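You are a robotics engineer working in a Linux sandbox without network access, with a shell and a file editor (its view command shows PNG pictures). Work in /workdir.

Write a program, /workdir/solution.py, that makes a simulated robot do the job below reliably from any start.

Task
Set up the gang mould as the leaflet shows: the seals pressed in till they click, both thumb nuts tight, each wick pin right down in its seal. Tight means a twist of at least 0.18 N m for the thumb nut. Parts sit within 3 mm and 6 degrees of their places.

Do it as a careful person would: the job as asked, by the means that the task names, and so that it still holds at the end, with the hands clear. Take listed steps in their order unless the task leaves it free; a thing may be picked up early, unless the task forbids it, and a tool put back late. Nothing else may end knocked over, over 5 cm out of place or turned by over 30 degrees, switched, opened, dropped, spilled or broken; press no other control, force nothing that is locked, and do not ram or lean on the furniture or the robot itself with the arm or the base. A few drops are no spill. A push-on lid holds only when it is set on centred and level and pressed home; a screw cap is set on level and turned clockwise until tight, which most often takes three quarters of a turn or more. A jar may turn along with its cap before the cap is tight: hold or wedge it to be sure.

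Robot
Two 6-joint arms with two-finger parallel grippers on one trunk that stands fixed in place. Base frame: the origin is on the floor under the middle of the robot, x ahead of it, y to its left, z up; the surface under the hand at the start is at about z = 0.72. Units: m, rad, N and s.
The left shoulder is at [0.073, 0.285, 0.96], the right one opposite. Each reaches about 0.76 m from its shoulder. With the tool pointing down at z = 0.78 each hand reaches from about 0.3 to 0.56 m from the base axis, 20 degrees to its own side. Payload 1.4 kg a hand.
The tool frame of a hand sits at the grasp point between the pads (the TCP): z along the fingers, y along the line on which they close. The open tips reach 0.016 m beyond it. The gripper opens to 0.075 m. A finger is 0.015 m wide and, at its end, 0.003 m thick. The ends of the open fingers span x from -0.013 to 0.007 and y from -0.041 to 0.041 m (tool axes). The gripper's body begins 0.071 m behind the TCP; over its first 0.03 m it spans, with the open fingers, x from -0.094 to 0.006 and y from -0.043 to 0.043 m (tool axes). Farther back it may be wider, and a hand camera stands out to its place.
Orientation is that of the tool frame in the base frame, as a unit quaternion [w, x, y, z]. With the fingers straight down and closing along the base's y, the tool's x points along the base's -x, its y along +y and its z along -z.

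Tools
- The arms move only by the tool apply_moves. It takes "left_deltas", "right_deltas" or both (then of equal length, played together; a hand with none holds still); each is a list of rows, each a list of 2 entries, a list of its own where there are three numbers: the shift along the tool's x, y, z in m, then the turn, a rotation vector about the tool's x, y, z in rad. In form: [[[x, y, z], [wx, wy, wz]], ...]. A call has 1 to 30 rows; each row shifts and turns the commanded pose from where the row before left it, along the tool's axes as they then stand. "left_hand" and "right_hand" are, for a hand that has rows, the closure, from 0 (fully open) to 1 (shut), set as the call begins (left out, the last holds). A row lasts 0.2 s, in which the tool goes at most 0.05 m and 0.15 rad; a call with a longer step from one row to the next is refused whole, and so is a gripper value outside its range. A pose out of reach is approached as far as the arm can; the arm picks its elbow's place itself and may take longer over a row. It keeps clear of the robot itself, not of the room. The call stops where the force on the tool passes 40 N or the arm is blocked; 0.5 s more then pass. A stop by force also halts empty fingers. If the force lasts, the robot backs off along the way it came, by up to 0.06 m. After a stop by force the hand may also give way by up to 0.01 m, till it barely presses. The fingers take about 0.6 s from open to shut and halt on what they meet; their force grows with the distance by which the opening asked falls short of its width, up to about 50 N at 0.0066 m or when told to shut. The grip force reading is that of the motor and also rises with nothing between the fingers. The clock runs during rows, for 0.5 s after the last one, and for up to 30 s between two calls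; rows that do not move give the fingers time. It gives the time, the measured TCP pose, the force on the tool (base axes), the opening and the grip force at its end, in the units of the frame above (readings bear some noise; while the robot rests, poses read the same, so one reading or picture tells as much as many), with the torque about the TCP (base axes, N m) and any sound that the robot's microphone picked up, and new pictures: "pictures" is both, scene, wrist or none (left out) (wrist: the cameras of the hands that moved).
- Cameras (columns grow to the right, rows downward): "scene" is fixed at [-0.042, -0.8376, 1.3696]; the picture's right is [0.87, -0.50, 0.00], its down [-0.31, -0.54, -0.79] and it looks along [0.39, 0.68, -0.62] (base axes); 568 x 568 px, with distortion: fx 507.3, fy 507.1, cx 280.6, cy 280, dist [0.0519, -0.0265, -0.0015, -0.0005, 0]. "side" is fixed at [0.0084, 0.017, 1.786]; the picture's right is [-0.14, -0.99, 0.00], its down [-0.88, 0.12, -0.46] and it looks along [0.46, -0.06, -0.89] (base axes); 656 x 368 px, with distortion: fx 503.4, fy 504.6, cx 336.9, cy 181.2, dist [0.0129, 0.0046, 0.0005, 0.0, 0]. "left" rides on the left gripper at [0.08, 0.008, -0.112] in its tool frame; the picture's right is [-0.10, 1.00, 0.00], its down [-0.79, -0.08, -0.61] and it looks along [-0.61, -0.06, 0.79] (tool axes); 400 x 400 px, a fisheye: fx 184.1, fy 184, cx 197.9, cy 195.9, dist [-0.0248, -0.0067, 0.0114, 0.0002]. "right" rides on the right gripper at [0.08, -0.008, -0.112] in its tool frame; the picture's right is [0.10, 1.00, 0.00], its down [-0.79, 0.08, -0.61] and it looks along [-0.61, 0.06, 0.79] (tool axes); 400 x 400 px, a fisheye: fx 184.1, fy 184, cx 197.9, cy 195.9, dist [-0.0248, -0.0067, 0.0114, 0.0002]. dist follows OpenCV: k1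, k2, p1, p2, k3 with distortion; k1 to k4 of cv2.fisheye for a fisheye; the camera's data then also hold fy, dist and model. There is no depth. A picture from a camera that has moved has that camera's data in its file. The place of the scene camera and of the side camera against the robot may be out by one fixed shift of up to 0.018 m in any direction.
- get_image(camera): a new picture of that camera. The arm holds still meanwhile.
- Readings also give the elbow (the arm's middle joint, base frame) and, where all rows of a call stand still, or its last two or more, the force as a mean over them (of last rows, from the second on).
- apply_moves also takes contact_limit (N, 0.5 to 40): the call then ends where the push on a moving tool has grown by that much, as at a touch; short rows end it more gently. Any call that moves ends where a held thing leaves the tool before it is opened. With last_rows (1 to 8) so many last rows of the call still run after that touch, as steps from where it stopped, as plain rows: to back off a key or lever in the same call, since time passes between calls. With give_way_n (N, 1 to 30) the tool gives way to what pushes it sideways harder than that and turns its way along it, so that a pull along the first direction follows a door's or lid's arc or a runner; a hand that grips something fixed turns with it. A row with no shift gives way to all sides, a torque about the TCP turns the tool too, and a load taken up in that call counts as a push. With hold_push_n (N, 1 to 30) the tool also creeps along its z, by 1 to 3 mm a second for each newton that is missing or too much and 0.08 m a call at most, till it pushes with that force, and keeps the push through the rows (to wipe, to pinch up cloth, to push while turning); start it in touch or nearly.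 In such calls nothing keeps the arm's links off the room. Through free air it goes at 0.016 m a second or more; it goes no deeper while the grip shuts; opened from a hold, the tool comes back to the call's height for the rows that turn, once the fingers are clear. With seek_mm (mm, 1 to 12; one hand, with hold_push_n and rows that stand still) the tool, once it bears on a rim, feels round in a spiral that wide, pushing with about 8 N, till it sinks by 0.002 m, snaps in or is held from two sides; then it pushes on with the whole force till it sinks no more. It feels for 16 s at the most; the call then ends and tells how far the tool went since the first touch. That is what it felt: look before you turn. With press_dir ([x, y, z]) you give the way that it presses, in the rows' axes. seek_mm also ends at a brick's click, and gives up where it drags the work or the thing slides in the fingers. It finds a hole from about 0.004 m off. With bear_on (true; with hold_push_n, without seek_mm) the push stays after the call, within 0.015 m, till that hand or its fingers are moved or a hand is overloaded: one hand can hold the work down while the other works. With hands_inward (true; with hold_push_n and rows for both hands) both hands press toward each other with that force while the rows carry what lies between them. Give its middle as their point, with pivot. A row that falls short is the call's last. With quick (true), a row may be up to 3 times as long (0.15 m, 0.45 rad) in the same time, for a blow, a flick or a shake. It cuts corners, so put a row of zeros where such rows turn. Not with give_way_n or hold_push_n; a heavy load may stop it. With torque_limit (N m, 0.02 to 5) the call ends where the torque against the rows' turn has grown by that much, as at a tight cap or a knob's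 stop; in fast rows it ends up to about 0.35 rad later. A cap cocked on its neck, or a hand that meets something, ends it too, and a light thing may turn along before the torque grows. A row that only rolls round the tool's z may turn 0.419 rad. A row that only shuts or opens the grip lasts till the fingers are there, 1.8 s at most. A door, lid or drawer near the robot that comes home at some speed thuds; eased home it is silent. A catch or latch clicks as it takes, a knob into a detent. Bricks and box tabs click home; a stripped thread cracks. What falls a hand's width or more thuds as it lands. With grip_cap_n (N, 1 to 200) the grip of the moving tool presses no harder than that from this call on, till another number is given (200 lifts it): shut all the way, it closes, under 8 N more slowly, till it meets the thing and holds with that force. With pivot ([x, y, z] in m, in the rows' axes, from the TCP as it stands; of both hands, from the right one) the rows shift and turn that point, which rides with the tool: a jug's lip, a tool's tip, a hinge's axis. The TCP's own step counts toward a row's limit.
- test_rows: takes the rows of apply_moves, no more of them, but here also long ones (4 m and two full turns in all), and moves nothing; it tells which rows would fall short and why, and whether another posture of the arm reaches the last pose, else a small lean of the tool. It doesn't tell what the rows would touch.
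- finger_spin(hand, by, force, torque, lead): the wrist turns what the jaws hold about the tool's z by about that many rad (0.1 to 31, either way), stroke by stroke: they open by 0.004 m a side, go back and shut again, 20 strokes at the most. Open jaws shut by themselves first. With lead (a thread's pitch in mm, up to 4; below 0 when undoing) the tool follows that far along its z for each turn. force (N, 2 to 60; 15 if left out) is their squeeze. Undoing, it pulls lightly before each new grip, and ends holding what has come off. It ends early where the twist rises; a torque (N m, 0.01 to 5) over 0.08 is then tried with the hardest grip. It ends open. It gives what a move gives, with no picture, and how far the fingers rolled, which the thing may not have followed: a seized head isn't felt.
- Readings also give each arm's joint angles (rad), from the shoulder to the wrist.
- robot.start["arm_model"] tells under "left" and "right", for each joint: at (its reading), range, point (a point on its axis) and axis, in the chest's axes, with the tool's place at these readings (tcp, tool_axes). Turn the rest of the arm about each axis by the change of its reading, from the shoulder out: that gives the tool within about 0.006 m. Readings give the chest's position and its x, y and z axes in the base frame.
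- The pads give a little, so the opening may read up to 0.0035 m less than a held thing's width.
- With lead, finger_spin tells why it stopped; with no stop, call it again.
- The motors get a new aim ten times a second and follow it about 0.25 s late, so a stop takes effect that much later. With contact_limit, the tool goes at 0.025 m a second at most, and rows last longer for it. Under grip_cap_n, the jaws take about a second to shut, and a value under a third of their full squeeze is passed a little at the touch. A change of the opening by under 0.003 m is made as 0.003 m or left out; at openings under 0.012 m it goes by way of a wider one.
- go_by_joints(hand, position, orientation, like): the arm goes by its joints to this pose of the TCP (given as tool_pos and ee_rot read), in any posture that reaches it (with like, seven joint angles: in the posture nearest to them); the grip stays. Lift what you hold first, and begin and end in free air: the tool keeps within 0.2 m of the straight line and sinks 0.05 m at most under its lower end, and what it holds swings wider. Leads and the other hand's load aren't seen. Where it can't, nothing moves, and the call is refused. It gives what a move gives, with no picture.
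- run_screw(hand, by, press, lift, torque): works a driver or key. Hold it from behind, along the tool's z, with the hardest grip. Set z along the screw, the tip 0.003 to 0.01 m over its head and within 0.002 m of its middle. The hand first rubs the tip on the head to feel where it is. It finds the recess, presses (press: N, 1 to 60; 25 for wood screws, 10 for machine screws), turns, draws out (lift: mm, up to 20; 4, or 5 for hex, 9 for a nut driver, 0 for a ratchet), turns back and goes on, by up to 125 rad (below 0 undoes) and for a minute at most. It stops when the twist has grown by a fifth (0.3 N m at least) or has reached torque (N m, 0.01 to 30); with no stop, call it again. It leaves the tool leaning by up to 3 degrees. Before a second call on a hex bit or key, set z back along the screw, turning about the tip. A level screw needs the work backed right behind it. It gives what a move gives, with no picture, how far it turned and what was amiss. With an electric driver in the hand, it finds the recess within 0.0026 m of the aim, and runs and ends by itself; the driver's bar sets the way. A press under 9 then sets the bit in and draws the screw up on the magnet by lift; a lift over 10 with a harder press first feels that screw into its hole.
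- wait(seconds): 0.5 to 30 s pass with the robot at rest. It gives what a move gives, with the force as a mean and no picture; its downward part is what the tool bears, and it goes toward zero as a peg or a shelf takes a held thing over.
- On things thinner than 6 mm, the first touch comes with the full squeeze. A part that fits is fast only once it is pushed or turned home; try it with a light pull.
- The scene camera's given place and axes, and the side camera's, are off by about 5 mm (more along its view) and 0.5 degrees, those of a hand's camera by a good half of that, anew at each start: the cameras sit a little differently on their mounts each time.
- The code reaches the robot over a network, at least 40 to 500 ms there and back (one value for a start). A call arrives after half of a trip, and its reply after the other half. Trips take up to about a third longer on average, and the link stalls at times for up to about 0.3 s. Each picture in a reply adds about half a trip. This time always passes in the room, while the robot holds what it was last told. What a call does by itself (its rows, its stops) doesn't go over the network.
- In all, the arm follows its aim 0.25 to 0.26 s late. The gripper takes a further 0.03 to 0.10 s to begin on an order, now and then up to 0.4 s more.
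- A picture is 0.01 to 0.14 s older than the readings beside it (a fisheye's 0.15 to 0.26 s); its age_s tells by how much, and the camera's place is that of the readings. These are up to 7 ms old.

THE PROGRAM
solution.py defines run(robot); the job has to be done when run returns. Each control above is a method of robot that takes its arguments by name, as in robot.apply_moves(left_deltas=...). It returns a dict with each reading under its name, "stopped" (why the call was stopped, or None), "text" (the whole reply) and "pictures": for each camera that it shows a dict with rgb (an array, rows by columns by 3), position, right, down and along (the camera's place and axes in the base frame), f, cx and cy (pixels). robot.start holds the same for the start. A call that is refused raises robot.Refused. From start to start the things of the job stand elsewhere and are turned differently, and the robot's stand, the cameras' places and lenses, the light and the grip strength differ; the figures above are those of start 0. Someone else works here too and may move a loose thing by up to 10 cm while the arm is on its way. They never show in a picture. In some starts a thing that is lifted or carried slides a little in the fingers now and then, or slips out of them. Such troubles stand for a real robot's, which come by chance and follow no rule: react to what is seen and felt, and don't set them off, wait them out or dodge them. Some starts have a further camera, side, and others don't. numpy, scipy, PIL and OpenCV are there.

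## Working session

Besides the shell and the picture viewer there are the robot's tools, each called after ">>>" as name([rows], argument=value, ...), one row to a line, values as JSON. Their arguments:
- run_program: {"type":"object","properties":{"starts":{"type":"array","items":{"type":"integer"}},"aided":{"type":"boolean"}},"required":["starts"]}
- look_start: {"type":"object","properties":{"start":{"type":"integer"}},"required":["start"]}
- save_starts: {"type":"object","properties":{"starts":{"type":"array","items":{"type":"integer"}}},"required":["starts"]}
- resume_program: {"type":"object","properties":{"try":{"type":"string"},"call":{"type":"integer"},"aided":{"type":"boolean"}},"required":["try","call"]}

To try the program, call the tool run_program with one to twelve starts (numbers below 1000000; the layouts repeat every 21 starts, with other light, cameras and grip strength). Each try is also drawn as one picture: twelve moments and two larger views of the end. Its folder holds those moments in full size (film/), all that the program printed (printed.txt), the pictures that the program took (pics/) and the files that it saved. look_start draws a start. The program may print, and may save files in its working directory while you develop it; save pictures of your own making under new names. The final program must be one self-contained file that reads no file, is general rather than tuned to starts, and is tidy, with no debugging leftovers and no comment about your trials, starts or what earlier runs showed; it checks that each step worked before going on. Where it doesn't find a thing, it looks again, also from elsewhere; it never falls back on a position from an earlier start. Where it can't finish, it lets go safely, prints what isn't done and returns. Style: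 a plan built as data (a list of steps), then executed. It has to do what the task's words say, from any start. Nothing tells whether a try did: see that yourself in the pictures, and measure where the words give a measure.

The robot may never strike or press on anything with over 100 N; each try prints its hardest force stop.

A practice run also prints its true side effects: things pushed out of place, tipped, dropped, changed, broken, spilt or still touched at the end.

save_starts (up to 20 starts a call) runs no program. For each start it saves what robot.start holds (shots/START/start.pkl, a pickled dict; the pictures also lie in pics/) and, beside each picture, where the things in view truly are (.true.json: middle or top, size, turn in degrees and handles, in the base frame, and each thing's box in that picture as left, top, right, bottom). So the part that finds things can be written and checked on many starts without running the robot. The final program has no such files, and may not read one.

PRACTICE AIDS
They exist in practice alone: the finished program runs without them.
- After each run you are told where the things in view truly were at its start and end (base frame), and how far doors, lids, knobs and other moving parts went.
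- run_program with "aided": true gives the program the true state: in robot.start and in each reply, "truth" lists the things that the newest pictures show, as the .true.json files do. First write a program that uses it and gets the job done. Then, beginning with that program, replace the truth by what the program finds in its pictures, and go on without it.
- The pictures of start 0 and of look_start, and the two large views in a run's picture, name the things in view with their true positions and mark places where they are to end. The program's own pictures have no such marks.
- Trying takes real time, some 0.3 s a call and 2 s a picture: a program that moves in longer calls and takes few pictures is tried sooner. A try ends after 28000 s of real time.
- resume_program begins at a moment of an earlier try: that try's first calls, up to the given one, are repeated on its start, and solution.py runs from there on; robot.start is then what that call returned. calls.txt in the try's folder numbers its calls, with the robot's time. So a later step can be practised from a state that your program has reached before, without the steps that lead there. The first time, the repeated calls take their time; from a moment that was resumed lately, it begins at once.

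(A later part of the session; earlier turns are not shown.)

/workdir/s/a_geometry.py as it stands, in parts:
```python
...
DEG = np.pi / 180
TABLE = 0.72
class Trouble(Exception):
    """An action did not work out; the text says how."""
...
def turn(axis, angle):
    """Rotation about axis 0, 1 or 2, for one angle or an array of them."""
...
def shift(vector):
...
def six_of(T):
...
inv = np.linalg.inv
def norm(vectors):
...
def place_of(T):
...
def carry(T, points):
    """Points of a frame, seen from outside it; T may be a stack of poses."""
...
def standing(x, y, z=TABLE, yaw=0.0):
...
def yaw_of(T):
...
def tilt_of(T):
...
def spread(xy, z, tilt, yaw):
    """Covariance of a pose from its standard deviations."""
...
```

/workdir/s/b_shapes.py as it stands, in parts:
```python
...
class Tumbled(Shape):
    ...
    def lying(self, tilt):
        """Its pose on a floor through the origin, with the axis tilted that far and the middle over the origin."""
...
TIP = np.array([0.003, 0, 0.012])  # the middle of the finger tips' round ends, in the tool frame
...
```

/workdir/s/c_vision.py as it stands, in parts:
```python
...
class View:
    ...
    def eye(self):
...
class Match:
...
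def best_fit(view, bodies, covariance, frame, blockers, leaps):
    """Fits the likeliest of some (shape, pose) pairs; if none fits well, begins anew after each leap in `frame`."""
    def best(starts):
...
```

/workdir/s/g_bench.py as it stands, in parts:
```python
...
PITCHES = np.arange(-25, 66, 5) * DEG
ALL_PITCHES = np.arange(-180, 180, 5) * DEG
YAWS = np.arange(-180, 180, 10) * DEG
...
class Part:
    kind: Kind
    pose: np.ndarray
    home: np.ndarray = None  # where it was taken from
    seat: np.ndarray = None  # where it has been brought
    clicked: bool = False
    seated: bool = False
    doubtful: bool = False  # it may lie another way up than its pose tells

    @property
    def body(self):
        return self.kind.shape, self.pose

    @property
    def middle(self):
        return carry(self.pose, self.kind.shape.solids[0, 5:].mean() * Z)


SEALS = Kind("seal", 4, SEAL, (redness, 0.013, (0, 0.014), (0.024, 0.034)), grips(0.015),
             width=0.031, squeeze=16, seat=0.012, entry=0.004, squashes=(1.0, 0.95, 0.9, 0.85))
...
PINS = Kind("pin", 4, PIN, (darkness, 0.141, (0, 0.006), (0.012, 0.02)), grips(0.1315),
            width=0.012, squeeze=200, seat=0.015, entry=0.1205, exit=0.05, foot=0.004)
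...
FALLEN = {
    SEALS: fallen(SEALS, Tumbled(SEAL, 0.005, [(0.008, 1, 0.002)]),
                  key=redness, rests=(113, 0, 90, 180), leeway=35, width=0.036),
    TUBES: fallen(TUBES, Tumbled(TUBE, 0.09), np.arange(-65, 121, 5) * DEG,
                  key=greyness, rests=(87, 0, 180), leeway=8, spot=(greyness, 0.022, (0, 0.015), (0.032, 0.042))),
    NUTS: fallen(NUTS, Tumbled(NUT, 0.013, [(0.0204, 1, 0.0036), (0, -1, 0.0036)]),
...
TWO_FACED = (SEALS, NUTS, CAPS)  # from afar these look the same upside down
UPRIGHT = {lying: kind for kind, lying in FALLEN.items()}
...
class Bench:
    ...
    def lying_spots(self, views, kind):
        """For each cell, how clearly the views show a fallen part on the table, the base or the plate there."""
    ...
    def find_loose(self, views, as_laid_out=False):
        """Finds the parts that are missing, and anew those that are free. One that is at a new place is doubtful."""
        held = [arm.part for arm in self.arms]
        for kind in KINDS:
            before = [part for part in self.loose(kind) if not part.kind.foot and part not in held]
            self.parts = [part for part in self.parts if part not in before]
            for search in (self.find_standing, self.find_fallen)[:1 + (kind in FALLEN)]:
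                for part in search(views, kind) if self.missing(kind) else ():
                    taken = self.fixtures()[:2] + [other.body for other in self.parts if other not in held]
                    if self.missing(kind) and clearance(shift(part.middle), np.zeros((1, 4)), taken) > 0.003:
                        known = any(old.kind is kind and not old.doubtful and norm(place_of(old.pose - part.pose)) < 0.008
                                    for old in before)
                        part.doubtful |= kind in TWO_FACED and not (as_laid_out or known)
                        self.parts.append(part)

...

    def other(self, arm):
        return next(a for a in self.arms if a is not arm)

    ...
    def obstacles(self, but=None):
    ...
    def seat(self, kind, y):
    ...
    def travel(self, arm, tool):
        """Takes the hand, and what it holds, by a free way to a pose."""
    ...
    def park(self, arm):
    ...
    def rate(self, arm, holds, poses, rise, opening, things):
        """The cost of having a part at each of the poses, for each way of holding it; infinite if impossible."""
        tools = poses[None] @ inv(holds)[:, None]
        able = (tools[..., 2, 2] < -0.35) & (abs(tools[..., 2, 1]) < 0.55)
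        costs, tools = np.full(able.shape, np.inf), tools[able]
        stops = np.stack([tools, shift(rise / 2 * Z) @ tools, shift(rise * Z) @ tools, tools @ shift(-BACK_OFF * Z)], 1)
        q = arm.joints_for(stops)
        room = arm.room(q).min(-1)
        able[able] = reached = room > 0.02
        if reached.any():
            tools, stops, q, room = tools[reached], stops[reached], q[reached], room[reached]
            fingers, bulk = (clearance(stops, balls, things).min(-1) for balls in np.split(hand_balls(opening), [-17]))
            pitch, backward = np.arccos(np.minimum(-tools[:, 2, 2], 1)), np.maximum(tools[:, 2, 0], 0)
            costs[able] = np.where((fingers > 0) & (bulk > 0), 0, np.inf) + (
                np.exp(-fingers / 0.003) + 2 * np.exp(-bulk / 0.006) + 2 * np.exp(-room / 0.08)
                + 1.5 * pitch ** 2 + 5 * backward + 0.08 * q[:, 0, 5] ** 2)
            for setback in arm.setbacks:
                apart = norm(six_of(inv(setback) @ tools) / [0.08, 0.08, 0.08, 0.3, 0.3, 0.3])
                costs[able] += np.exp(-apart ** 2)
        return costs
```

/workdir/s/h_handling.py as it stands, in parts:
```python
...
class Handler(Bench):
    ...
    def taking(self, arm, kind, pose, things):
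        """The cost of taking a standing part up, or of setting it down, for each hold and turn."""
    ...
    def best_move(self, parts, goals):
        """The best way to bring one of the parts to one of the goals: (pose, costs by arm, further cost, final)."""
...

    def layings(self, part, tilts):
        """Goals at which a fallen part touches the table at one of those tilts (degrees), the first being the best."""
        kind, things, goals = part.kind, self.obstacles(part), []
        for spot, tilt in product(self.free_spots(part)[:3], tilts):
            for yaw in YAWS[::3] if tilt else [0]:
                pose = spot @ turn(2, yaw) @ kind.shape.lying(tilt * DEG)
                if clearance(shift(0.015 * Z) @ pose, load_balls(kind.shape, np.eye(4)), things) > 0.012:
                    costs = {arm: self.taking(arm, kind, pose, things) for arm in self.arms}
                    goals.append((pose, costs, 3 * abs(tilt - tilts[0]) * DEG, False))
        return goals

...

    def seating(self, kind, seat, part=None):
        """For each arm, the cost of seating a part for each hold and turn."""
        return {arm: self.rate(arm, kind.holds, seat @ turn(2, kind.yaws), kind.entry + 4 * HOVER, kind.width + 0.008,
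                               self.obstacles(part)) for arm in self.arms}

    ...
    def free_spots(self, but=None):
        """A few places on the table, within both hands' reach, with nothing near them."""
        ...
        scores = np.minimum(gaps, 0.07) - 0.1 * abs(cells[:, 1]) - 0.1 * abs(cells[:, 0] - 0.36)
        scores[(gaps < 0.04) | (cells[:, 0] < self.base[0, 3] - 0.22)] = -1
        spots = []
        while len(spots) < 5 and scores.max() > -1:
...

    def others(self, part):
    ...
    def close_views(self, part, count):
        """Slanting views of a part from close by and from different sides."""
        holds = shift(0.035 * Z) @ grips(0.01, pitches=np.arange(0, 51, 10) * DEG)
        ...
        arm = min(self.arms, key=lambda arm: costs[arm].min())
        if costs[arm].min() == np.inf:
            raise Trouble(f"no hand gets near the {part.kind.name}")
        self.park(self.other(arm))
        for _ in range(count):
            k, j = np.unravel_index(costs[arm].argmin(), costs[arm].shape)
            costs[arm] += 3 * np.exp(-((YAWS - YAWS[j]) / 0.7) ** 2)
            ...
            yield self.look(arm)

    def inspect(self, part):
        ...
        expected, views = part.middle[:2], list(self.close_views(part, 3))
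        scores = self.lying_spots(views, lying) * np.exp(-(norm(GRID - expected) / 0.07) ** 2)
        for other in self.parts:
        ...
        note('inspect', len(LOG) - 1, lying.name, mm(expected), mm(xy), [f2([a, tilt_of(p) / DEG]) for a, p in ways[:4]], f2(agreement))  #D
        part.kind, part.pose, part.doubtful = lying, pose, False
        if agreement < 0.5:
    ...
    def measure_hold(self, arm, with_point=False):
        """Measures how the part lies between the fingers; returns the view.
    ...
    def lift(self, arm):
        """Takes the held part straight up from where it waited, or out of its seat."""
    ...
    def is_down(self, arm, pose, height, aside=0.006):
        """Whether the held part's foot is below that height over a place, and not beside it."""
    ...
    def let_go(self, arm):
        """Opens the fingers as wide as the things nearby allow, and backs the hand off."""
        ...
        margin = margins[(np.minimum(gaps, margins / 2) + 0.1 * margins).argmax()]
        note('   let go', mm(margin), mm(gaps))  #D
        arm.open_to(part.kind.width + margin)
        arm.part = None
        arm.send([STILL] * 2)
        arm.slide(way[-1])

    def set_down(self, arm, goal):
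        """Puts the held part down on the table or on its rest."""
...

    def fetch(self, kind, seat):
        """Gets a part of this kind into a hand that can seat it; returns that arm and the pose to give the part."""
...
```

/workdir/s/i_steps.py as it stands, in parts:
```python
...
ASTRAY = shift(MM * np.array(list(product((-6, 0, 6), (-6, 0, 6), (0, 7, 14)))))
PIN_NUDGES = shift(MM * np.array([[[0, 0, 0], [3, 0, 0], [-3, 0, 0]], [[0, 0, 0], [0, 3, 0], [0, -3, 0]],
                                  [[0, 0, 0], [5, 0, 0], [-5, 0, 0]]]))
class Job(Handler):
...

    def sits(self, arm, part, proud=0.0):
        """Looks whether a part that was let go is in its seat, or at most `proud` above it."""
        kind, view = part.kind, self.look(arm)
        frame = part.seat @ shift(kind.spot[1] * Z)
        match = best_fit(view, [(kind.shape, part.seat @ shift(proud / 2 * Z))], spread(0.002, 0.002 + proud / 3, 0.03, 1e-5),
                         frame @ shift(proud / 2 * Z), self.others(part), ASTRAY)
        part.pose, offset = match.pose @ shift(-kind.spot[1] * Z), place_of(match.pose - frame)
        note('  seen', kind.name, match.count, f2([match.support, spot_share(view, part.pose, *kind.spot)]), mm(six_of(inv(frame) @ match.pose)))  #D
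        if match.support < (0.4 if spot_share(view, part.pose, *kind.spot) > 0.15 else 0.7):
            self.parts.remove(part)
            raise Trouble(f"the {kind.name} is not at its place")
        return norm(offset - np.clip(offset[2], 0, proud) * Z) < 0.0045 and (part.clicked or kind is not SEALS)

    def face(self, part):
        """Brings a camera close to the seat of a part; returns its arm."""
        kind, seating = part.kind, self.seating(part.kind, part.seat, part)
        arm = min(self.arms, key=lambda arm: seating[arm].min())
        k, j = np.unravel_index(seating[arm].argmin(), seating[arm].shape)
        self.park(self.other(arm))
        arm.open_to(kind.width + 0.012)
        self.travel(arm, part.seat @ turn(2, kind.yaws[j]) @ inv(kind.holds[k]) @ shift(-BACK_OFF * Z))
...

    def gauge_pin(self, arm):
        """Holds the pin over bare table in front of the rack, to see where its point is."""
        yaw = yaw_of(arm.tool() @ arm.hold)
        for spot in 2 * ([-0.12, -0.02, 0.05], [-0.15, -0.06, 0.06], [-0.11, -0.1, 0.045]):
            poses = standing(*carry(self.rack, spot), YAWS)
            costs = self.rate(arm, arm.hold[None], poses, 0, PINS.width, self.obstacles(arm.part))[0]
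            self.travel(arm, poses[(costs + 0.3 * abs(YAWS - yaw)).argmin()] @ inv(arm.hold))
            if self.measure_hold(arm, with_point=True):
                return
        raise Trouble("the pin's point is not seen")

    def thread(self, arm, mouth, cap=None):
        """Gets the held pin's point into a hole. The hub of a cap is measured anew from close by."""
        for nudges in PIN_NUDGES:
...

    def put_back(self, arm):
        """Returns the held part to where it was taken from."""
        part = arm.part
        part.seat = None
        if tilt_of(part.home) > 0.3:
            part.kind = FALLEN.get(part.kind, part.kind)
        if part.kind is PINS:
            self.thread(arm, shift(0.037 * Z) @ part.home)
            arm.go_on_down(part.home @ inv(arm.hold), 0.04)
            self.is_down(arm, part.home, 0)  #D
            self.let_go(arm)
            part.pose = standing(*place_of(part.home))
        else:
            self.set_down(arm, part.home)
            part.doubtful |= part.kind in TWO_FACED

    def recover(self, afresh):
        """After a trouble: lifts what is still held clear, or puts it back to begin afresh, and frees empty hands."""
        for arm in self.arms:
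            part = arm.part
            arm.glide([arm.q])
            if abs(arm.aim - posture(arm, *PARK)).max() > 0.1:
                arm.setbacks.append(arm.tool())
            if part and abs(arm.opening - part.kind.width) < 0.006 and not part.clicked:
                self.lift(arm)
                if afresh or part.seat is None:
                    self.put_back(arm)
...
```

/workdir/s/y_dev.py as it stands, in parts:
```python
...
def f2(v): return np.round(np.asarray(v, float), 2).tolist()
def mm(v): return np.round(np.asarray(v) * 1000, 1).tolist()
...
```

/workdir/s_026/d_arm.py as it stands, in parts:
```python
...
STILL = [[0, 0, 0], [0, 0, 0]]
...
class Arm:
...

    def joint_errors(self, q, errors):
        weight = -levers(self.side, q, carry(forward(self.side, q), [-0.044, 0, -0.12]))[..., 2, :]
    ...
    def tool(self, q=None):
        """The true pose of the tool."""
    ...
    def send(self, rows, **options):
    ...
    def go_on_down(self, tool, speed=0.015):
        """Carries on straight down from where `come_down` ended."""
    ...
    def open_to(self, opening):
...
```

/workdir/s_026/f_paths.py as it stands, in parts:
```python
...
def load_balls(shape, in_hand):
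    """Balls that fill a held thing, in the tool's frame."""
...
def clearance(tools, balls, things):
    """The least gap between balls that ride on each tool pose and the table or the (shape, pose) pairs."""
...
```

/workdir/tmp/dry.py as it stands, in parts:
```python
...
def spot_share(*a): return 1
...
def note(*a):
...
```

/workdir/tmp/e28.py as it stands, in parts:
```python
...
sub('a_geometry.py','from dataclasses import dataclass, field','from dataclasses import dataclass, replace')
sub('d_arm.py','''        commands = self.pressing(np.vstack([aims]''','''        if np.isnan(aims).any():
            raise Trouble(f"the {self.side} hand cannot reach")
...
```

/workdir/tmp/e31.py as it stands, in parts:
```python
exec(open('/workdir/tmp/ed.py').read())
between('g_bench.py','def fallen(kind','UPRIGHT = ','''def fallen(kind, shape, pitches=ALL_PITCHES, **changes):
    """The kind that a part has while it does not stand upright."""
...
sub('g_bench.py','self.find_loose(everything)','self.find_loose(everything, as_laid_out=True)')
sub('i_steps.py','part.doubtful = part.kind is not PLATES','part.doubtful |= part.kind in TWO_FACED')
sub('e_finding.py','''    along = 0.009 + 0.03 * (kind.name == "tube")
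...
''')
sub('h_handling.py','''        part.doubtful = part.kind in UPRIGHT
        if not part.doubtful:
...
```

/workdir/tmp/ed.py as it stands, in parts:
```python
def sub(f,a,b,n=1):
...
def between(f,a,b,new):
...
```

```bash
cd /workdir && cat > tmp/e1.py <<'E'
exec(open('/workdir/tmp/ed.py').read())
# fingers must stay above the table
sub('g_bench.py', """        able = (tools[..., 2, 2] < -0.35) & (abs(tools[..., 2, 1]) < 0.55)
""", """        lowest = carry(tools, TIP)[..., 2] - abs(tools[..., 2, 1]) * opening / 2
        able = (tools[..., 2, 2] < -0.35) & (abs(tools[..., 2, 1]) < 0.55) & (lowest > TABLE + 0.0035)
""")
sub('g_bench.py', "norm(place_of(old.pose - part.pose)) < 0.008", "norm(place_of(old.pose - part.pose)) < 0.02")
between('h_handling.py', "    def layings(self, part, tilts):", "    def seating(self", '''    def layings(self, part, tilts, holds=None):
        """Goals at which a fallen part touches the table at one of those tilts (degrees), the first being the best.

        It costs more to lay it so that it could roll toward the table's edge.
        """
        kind, things, goals = part.kind, self.obstacles(part), []
        kind = kind if holds is None else replace(kind, holds=holds)
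        for spot, tilt in product(self.free_spots(part)[:3], tilts):
            for yaw in YAWS[::3] if tilt % 180 else [0]:
                pose = spot @ turn(2, yaw) @ kind.shape.lying(tilt * DEG)
                if clearance(shift(0.015 * Z) @ pose, load_balls(kind.shape, np.eye(4)), things) > 0.012:
                    costs = {arm: self.taking(arm, kind, pose, things) for arm in self.arms}
                    rolling = (60 < tilt < 120) * abs(pose[1, 2]) * np.exp((self.edge - spot[0, 3]) / 0.08)
                    goals.append((pose, costs, 3 * abs(tilt - tilts[0]) * DEG + 5 * rolling, False))
        return goals

    def best_turn(self, part, seat):
        """The best move that stands a fallen part up, or lays it so that the next ones can. A pin goes on to its seat."""
        kind, side = part.kind, part.kind.rests[0]
        if kind.leeway:
            goals = self.layings(part, (0, kind.leeway / 2, kind.leeway))
        else:
            awkward = np.where((ALL_PITCHES < 0) | (ALL_PITCHES > PITCHES[-1]), np.inf, 0)[:, None]
            goals = [(seat, {arm: costs + awkward for arm, costs in self.seating(kind, seat, part).items()}, 0, True)]
        for tilts in [(side, side + 7), (180,)] if kind.leeway else [(side,)]:
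            onward = {arm: np.min([costs[arm].min(1) + further for _, costs, further, _ in goals], 0) for arm in self.arms}
            goals += [(pose, costs, further + 1 + min((costs[arm].min(1) + onward[arm]).min() for arm in self.arms), False)
                      for pose, costs, further, _ in self.layings(part, tilts)]
        return self.best_move([part], goals)

''')
sub('h_handling.py', "(cells[:, 0] < self.base[0, 3] - 0.22)", "(cells[:, 0] < self.edge + 0.035)")
sub('g_bench.py', '''    def other(self, arm):''', '''    @property
    def edge(self):
        """How far ahead the table begins."""
        return self.base[0, 3] - 0.255

    def other(self, arm):''')
sub('h_handling.py', '''        if costs[arm].min() == np.inf:
            raise Trouble(f"no hand gets near the {part.kind.name}")
        self.park(self.other(arm))
        for _ in range(count):
''', '''        for _ in range(count if costs[arm].min() < np.inf else 0):
            self.park(self.other(arm))
''')
sub('h_handling.py', '''"""Slanting views of a part from close by and from different sides."""''', '''"""Slanting views of a part from close by and from different sides; none if no hand gets near it."""''')
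sub('h_handling.py', '''        scores = self.lying_spots(views, lying) * np.exp(''', '''        part.doubtful = False
        if not views:
            return
        scores = self.lying_spots(views, lying) * np.exp(''')
sub('h_handling.py', "part.kind, part.pose, part.doubtful = lying, pose, False", "part.kind, part.pose = lying, pose")
sub('h_handling.py', '''        note('   let go', mm(margin), mm(gaps))  #D
''', '''        note('   let go', mm(margin), mm(gaps))  #D
        if part.kind in UPRIGHT:  # it comes to rest between the fingers before it can roll away
            arm.open_to(part.kind.width + 0.004)
            arm.send([STILL] * 10)
''')
sub('h_handling.py', '''    def fetch(self, kind, seat):''', '''    def set_aside(self, arm):
        """Puts the held part down in a free place, in any way that it can lie there."""
        part, options = arm.part, [(np.inf, None)]
        kind = part.kind = FALLEN.get(part.kind, part.kind)
        tilts = [tilt for tilt in (0, kind.rests[0], 180) if tilt in kind.rests]
        for pose, costs, further, _ in self.layings(part, tilts, arm.hold[None]) if kind in UPRIGHT else ():
            options.append((costs[arm].min() + further, pose @ turn(2, kind.yaws[costs[arm].argmin()])))
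        _, goal = min(options, key=lambda option: option[0])
        if goal is None:
            raise Trouble(f"there is no place to put the {kind.name} down")
        self.set_down(arm, goal)

    def fetch(self, kind, seat):''')
between('i_steps.py', "    def sits(self", "    def face(self", '''    def sits(self, arm, part, proud=0.0):
        """Looks whether a part that was let go is in its seat, or at most `proud` above it."""
        kind, halfway = part.kind, shift(proud / 2 * Z)
        frame = part.seat @ shift(kind.spot[1] * Z)
        for look in range(3):
            if look:
                arm.setbacks.append(arm.tool())
                arm = self.face(part)
            view = self.look(arm)
            match = best_fit(view, [(kind.shape, part.seat @ halfway)], spread(0.002, 0.002 + proud / 3, 0.03, 1e-5),
                             frame @ halfway, self.others(part), ASTRAY)
            pose, offset = match.pose @ shift(-kind.spot[1] * Z), place_of(match.pose - frame)
            note('  seen', kind.name, match.count, f2([match.support, spot_share(view, pose, *kind.spot)]), mm(six_of(inv(frame) @ match.pose)))  #D
            if match.support > (0.4 if spot_share(view, pose, *kind.spot) > 0.15 else 0.7):
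                part.pose = pose
                return norm(offset - np.clip(offset[2], 0, proud) * Z) < 0.0045 and (part.clicked or kind is not SEALS)
        self.parts.remove(part)
        raise Trouble(f"the {kind.name} is not at its place")

''')
between('i_steps.py', "    def gauge_pin(self", "    def thread(self", '''    def gauge_pin(self, arm):
        """Holds the pin over bare table, in front of the rack if it can, to see where its point is."""
        yaw = yaw_of(arm.tool() @ arm.hold)
        for spot in [*carry(self.rack, GAUGE_SPOTS), *(carry(spot, 0.05 * Z) for spot in self.free_spots())]:
            poses = standing(*spot, YAWS)
            costs = self.rate(arm, arm.hold[None], poses, 0, PINS.width, self.obstacles(arm.part))[0]
            if costs.min() < np.inf:
                self.travel(arm, poses[(costs + 0.3 * abs(YAWS - yaw)).argmin()] @ inv(arm.hold))
                if self.measure_hold(arm, with_point=True):
                    return
        raise Trouble("the pin's point is not seen")

''')
sub('i_steps.py', "PIN_NUDGES = ", "GAUGE_SPOTS = 2 * [[-0.12, -0.02, 0.05], [-0.15, -0.06, 0.06], [-0.11, -0.1, 0.045]]  # seen from the rack\nPIN_NUDGES = ")
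between('i_steps.py', "    def put_back(self", "    def recover(self", '''    def put_back(self, arm):
        """Returns the held part to where it was taken from, or else puts it down in a free place."""
        part = arm.part
        part.seat = None
        if tilt_of(part.home) > 0.3:
            part.kind = FALLEN.get(part.kind, part.kind)
        try:
            if part.kind is PINS:
                self.thread(arm, shift(0.037 * Z) @ part.home)
                arm.go_on_down(part.home @ inv(arm.hold), 0.04)
                self.is_down(arm, part.home, 0)  #D
                self.let_go(arm)
                part.pose = standing(*place_of(part.home))
            else:
                self.set_down(arm, part.home)
                part.doubtful |= part.kind in TWO_FACED
        except Trouble:
            if not arm.holding:
                raise
            self.set_aside(arm)

''')
sub('i_steps.py', '''            if part and abs(arm.opening - part.kind.width) < 0.006 and not part.clicked:
                self.lift(arm)
''', '''            if arm.holding and not part.clicked:
                with suppress(Trouble):
                    self.lift(arm)
''')
sub('d_arm.py', '''    def joint_errors(self''', '''    @property
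    def holding(self):
        return self.part is not None and abs(self.opening - self.part.kind.width) < 0.006

    def joint_errors(self''')
E
python3 tmp/e1.py && ./build.sh && cat tmp/dry.py && cat tmp/turn_test.py
```

```text
2198 solution.py
# dry run of the plan on true layouts with an ideal arm and blind (always agreeing) vision: dry.py layout...
import sys,pickle,os,glob,json,time,numpy as np
src=open('/workdir/solution.py').read(); log=pickle.load(open('/workdir/runs/007_start9/log.pkl','rb')); D='/workdir/tmp/rp%s'%sys.argv[1]; os.makedirs(D,exist_ok=True); os.chdir(D)
exec(src)
def fit(views,things,cov,scales,frame=None,blockers=()): return Match(things[0][1] if frame is None else frame,cov.copy(),100,1.)
def sight(*a,**k): return None
def pull_to_rod_end(*a): return 0
def spot_share(*a): return 1
def keep_view(v): pass
def checkpoint(*a): pass
View.mask_hand=lambda *a:None
def note(*a):
    if not a[0].startswith(' '): OUT.append(a)
def truths(s):
    out={}
    for f in glob.glob('/workdir/shots/%d/pics/*.true.json'%(s%21)):
        for t in json.load(open(f))['things']: out[(t['name'],tuple(t['centre']))]=t
    return list(out.values())
class Fake:
    class Refused(Exception): pass
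    n=0
    start=dict(log[36][2]); last=dict(start); pics={**log[35][2]['pictures'],**[e for e in log[1:] if 'left' in e[2].get('pictures',{})][0][2]['pictures']}
    def __getattr__(s,name):
        def f(**kw):
            r=dict(s.last); r['stopped']=None; r['text']=''; s.n+=1
            for h in SHOULDER:
                if h+'_deltas' in kw:
                    arm=sys._getframe(1).f_locals['self']; T=forward(h,arm.command); k=3 if kw.get('quick') else 1
                    for row in kw[h+'_deltas']: assert norm(row[0])<=.05*k and norm(row[1])<=.15*k,row
                    frames=[]; fr=sys._getframe(2)
                    while fr: frames.append(fr); fr=fr.f_back
                    names=[f.f_code.co_name for f in frames]
                    if 'press' in names and 'press_seal' in names and 'insert' in names: r['text']='heard: snap'
                    if names[1]=='play' and 'press' not in names:
                        T=forward(h,np.array(frames[2].f_locals['q'] if 'wiggle' in names else frames[1].f_locals['aims'][-1])); x,y,z,w=Rotation.from_matrix(T[:3,:3]).as_quat(); r[h+'_ee_rot']=[w,x,y,z]; r[h+'_tool_pos']=place_of(T)
                    r['pictures']=s.pics; r['clock']+=.2*len(kw[h+'_deltas'])+.5
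                    if 'torque_limit' in kw: r['stopped']='the torque grew'
                    if arm.closure<1: r[h+'_gripper_width']=.075*(1-arm.closure)
                    elif 'grip' in names and 'pick' in names: r[h+'_gripper_width']=[f.f_locals['kind'].width for f in frames if 'kind' in f.f_locals][0]
            s.last=r; return r
        return f
import signal
def alarm(*a): raise KeyError("timeout "+"".join(traceback.format_stack()[-7:-1]))
signal.signal(signal.SIGALRM,alarm)
for s in map(int,sys.argv[1:]):
    signal.alarm(70); np.random.seed(s)
    OUT=[]; t0=time.time(); robot=Fake(); job=Job(robot); T=truths(s); K={'tip seal':SEALS,'mould tube':TUBES,'centring cap':CAPS}
    for a in job.arms:
        a.errors=0*a.errors; a.aim=a.command=posture(a,*PARK); a.play([a.aim])
    p=[t for t in T if t['name']=='clamp plate'][0]['centre']; job.rest=standing(*p[:2],PLATE_REST); job.base=standing(p[0]+.135,p[1]); job.rack=job.base@shift([.085,-.3,0])
    job.leaflet=job.base@shift([.13 if s==0 else .105,0,0])@LEAFLET_LEAN
    job.parts=[Part(PLATES,job.rest)]+[Part(PINS,job.rack@shift([0,y,.004])) for y in RACK_HOLES]+[Part(K[t['name']],standing(*t['centre'][:2])) for t in T if t['name'] in K]
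    for kind,n,side in ((SEALS,4,1),(TUBES,4,1),(CAPS,4,-1),(NUTS,2,-1)):
        while sum(q.kind is kind for q in job.parts)<n:
            xy=np.array([np.random.uniform(.28,.5),side*np.random.uniform(.2,.5)])
            if min(sh.distance(carry(inv(ps),[*xy,.73])) for sh,ps in job.obstacles())>.05: job.parts.append(Part(kind,standing(*xy)))
    try:
        for step in PLAN[1:]: step.action(job,*step.arguments)
    except Exception as e: OUT.append(("FAIL",step.text,str(e),[f.name for f in traceback.extract_tb(e.__traceback__)][1:]))
    line_=[]
    for o in OUT:
        if o[0]=='move': line_.append('%s%s%.1f/%d%s'%(o[1][0],o[2][0].upper(),o[3][0],o[3][1],'' if o[5] is True else '>'))
        elif o[0]!='stroke': line_.append(str(o))
    print(s,round(robot.last['clock']),round(time.time()-t0),' '.join(line_),flush=True)
exec(open('/workdir/tmp/dry.py').read().split("import signal")[0].replace("sys.argv[1]","'x'"))
def setup(s):
    np.random.seed(s); robot=Fake(); job=Job(robot); T=truths(s)
    for a in job.arms:
        a.errors=0*a.errors; a.aim=a.command=posture(a,*PARK); a.play([a.aim])
    p=[t for t in T if t['name']=='clamp plate'][0]['centre']; job.rest=standing(*p[:2],PLATE_REST); job.base=standing(p[0]+.135,p[1]); job.rack=job.base@shift([.085,-.3,0])
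    job.leaflet=job.base@shift([.105,0,0])@LEAFLET_LEAN
    job.parts=[Part(PLATES,job.rest)]+[Part(PINS,job.rack@shift([0,y,.004])) for y in RACK_HOLES]+[Part(CAPS,standing(*t['centre'][:2])) for t in T if t['name']=='centring cap']
    return job
OUT=[]
def show(m): 
    a=m.part.pose@turn(2,m.yaw)@inv(m.hold); b=m.goal@inv(m.hold)
    return '%s c%.1f th%d pick(%d,%d,%d) put(%d,%d) t%d %s'%(m.arm.side[0],m.cost,round(np.arctan2(m.hold[0,2]*-1,-m.hold[2,2])/DEG),yaw_of(a@FINGERS_DOWN)/DEG,-np.arcsin(a[2,0])/DEG,np.arcsin(a[2,1])/DEG,yaw_of(b@FINGERS_DOWN)/DEG,-np.arcsin(b[2,0])/DEG,round(tilt_of(m.goal)/DEG),mm(place_of(m.goal)[:2]))
if __name__=='__main__':
  for s in (9,):
    job=setup(s)
    for kind,tilt,xy,yaw in [(NUTS,180,(.4,-.3),0),(CAPS,180,(.4,-.3),0),(SEALS,180,(.4,.3),0),(TUBES,87,(.45,.3),0),(TUBES,87,(.45,.3),180),(TUBES,87,(.62,.3),90),(TUBES,87,(.68,.37),-10),(PINS,88,(.45,-.3),180),(PINS,88,(.5,-.3),90),(NUTS,49,(.4,-.3),0)]:
        k=FALLEN[kind]; part=Part(k,standing(*xy,TABLE,yaw*DEG)@k.shape.lying(tilt*DEG)); job.parts.append(part); print(kind.name,tilt,xy,yaw)
        for n in range(4):
            t=time.time(); m=job.best_turn(part,job.seat(kind,.027)); print('   ',show(m),round(time.time()-t,1),flush=True)
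            if m.final or m.cost==np.inf or tilt_of(m.goal)<.7: break
            part.pose=standing(*carry(m.goal,k.shape.middle*Z)[:2],TABLE,np.arctan2(m.goal[1,2],m.goal[0,2]))@k.shape.lying(k.rests[0]*DEG)
        job.parts.remove(part)
```

```bash
cd /workdir && (python3 tmp/dry.py 0 1 2 3 4 5 6 7 8 9 10 > tmp/d1.txt 2>&1 &) ; python3 tmp/dry.py 11 12 13 14 15 16 17 18 19 20 > tmp/d2.txt 2>&1; sleep 30; cat tmp/d1.txt tmp/d2.txt | cut -c1-420
```

```text
0 832 26 sR0.3/5 sR0.5/20 sL0.6/20 sL0.5/0 tR0.1/5 tL1.1/30 tL0.7/25 tL0.9/30 pR0.3/5 nR0.1/5 nR1.1/30 cR0.6/20 cR0.4/10 cR0.3/10 cR1.2/10 pR1.2/30 pR0.9/25 pR0.7/25 pR0.7/25
1 845 29 ('out', 'cap', [inf, 1.4], [509.0, -67.0, 720.0], [355.0, -270.0, 720.0]) sL0.6/0 sL0.3/5 sL0.3/0 sL0.9/0 tL0.4/20 tL0.2/10 tL0.3/15 tL1.0/30 pL0.2/5 nR0.1/5 nR1.3/35 cR0.8/25 cR0.5/15 cR0.6/10 cR1.2/15 ('way', 1) pR1.5/35 pR1.0/30 pR0.7/25 pR0.5/20
2 850 26 sL1.4/35 sR0.7/25 sL0.5/20 sL0.4/0 tL1.2/35 tL0.9/30 tL0.7/20 tL0.9/30 pL1.7/30 nR0.4/15 nR0.9/0> nL0.4/15 cL0.6/20 cL1.1/30 cR0.9/25 cR0.7/20 pR2.5/50 pR2.0/45 pR1.6/40 pR1.3/35
3 837 26 sL1.1/30 sL0.4/15 sL0.4/0 sL0.4/5 tR0.2/10 tL0.5/20 tL0.3/15 tL1.4/35 pL0.5/15 nR0.2/10 nR1.7/40 cL0.6/20 cR0.8/25 cR0.6/20 cR0.5/10 pR2.0/45 pR1.5/35 pR1.1/30 pR0.8/25
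4 881 30 sR1.6/35 sR1.0/30 sL0.7/25 sL0.8/0 tL1.6/40 tL1.2/35 tL0.9/25 tL0.7/25 pR1.4/25 nR0.3/15 nR1.7/40 cR1.3/30 cR0.9/25 cR0.7/20 ('drag', [2.23, 45.0, 0.0, 0.0], [610.0, -312.0, 724.0], [[98.0, 35.0, 0.0], [55.0, -140.0, 0.0], [-45.0, -150.0, 0.0]]) cR0.6/20 pR2.0/45 pR1.6/40 pR1.3/35 pR1.2/30
5 827 30 sL0.5/0 sL0.3/5 sL0.2/0 sL0.8/5 tL0.4/20 tL0.2/10 tL0.3/15 tL0.7/25 pL0.2/5 nR0.1/5 nR1.3/35 cR0.8/25 cR0.7/15 cR1.0/15 cR3.1/10 pR1.5/35 pR1.0/30 pR0.7/25 pR0.5/20
6 874 31 sL1.1/30 sL0.4/15 sL0.3/10 sL0.2/5 tR0.2/10 tL0.5/20 tL0.3/15 tL0.2/5 pL0.5/15 nR0.2/10 nR1.7/40 cL0.3/10 cR0.8/25 cR0.6/20 ('drag', [3.47, 60.0, 0.0, 30.0], [560.0, -354.0, 724.0], [[174.0, 11.0, 0.0], [55.0, -140.0, 0.0], [-45.0, -150.0, 0.0]]) cR0.4/10 pR2.0/45 pR1.5/35 pR1.1/30 pR0.8/25
7 888 32 sR0.6/0 sR0.6/20 sL1.0/30 sL1.7/0 tR0.5/20 tR1.3/35 tL1.1/30 tL2.9/55 pR0.3/5 nR0.1/5 nR1.1/30 cR0.4/15 cR0.3/10 cR0.2/5 ('drag', [2.54, 45.0, -10.0, -10.0], [560.0, -412.0, 724.0], [[133.0, 10.0, 0.0], [55.0, -140.0, 0.0], [-45.0, -150.0, 0.0]]) cR0.6/20 pR0.9/25 pR0.7/25 pR0.7/25 pR0.8/25
8 829 27 sL0.8/0 sL0.2/10 sL0.4/10 sL0.5/5 tL0.5/20 tL0.3/15 tL0.2/5 tL1.0/30 pL0.3/5 nR0.3/10 nL1.7/40 cL0.8/25 cR1.1/30 cR0.8/25 cR0.6/15 pR2.5/50 pR2.0/45 pR1.4/35 pR1.1/30
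9 886 31 sR0.2/5 sL0.6/20 sL0.5/15 sL0.4/0 tR1.0/30 tL0.7/25 tL0.5/20 tL1.7/40 pR0.4/10 nR0.1/5 nR1.4/35 cL0.5/15 cR0.6/20 cR0.7/10 ('drag', [1.21, 35.0, 0.0, -10.0], [560.0, -312.0, 724.0], [[76.0, -19.0, 0.0], [55.0, -140.0, 0.0], [-45.0, -150.0, 0.0]]) cR0.3/10 pR1.6/35 pR1.1/30 pR0.8/25 pR0.7/25
10 839 23 sR1.6/15 sR1.7/40 sL1.6/35 sL2.1/40 tR0.6/20 tL1.4/10> tR0.8/25 tL1.7/40 tL1.4/35 pR5.1/50 nR0.6/20 nL1.2/30 cR1.4/35 cR1.2/30 cR1.1/30 cR0.9/25 pR2.3/45 pR2.0/45 pR1.8/40 pR2.0/40
11 849 26 sR1.0/15 sL0.7/20 sL0.5/15 sL0.4/0 tL1.2/35 tL0.8/25 tL0.6/20 tL1.0/30 pR0.4/10 nR0.2/5 nR1.3/35 cL0.7/0 cR0.6/20 cR0.5/10 cR0.5/5 pR1.5/35 pR1.1/30 pR0.8/25 pR0.7/25
12 845 27 sR0.6/0 sR0.7/20 sL0.6/20 sL0.5/0 tR1.4/35 tL1.1/30 tL0.7/25 tL0.7/25 pR0.3/5 nR0.1/5 nR1.0/30 cR0.6/20 cR0.5/10 cR0.4/5 cR2.3/45 ('way', 1) pR1.2/30 pR0.9/25 pR0.7/25 pR0.7/25
13 834 22 sL1.4/35 sL0.7/25 sL0.5/20 sL0.6/0 tL1.2/35 tL0.9/30 tL0.7/20 tL0.5/20 pL1.7/30 nR0.4/15 nL1.6/40 cL0.6/20 cR1.3/30 cR1.2/30 cR1.4/35 pR2.5/50 pR2.0/45 pR1.6/40 pR1.3/35
14 885 30 sL1.3/35 sL0.7/25 sL0.5/20 sL0.4/0 tL1.2/35 tL0.9/30 tL0.7/25 tL2.1/45 pL1.7/30 nR0.4/15 nR0.9/5> nL0.4/15 cL0.6/20 cR1.3/30 cR0.9/25 ('drag', [2.17, 45.0, 0.0, 0.0], [610.0, -308.0, 724.0], [[96.0, -1.0, 0.0], [55.0, -140.0, 0.0], [-45.0, -150.0, 0.0]]) cR0.7/20 pR2.5/50 pR2.0/45 pR1.6/40 pR1.3/35
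15 825 25 sR0.8/15 sL1.0/30 sL0.8/25 sL1.4/15 tL1.6/40 tL1.2/35 tL0.9/25 tL0.7/25 pR1.4/25 nR0.3/15 nR1.9/40 cL0.7/20 cR0.9/25 cR0.7/20 cR0.6/15 pR2.0/45 pR1.6/40 pR1.3/35 pR1.2/30
16 831 31 sL0.6/0 sL0.3/10 sL0.7/0 sL1.7/0 tL0.4/20 tL0.2/10 tL0.2/10 tL0.5/20 pL0.2/5 nR0.1/5 nR1.3/35 cL0.8/25 cR0.5/15 cR0.3/10 cR2.5/45 ('way', 1) pR1.5/35 pR1.0/30 pR0.7/25 pR0.5/20
17 883 31 sR1.6/35 sL1.0/30 sL0.7/25 sL0.7/0 tL1.6/40 tL1.2/35 tL0.9/25 tL1.2/35 pR1.4/25 nR0.3/15 nR1.9/40 cR1.3/30 cR0.9/25 cR0.8/20 ('drag', [2.47, 50.0, 0.0, 0.0], [610.0, -312.0, 724.0], [[108.0, 38.0, 0.0], [55.0, -140.0, 0.0], [-45.0, -150.0, 0.0]]) cR0.6/20 pR2.0/45 pR1.6/40 pR1.3/35 pR1.2/30
18 884 33 sR0.4/5 sR0.7/25 sL0.6/20 sL0.5/0 tL1.6/40 tL1.1/30 tL0.7/25 tL1.6/40 pR0.3/5 nR0.1/5 nR1.0/25 cR0.6/20 cR0.5/15 cR0.3/5 ('drag', [1.58, 40.0, -10.0, -10.0], [560.0, -408.0, 724.0], [[98.0, -41.0, 0.0], [55.0, -140.0, 0.0], [-45.0, -150.0, 0.0]]) cR0.4/15 pR1.2/30 pR0.9/25 pR0.7/25 pR0.7/25
19 882 30 sR0.5/10 sR0.3/10 sL1.0/30 sL1.9/35 tR0.3/15 tR1.3/35 tL1.1/30 tL0.9/30 pR0.3/5 nR0.1/5 nR0.6/20 cR0.4/15 cR0.4/5 cR0.4/5 ('drag', [1.68, 40.0, -10.0, -30.0], [560.0, -366.0, 724.0], [[86.0, 35.0, 0.0], [55.0, -140.0, 0.0], [-45.0, -150.0, 0.0]]) cR0.6/20 pR0.9/25 pR0.7/25 pR0.7/25 pR0.8/25
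20 835 27 sR0.3/5 sR0.5/20 sL1.0/30 sR1.7/40 tR0.1/5 tR1.0/30 tL1.1/30 tL0.7/25 pR0.3/5 nR0.2/5 nR0.7/25 cR0.4/15 cR0.3/10 cR0.2/5 cR0.5/15 pR0.9/25 pR0.7/25 pR0.7/25 pR0.8/25
```

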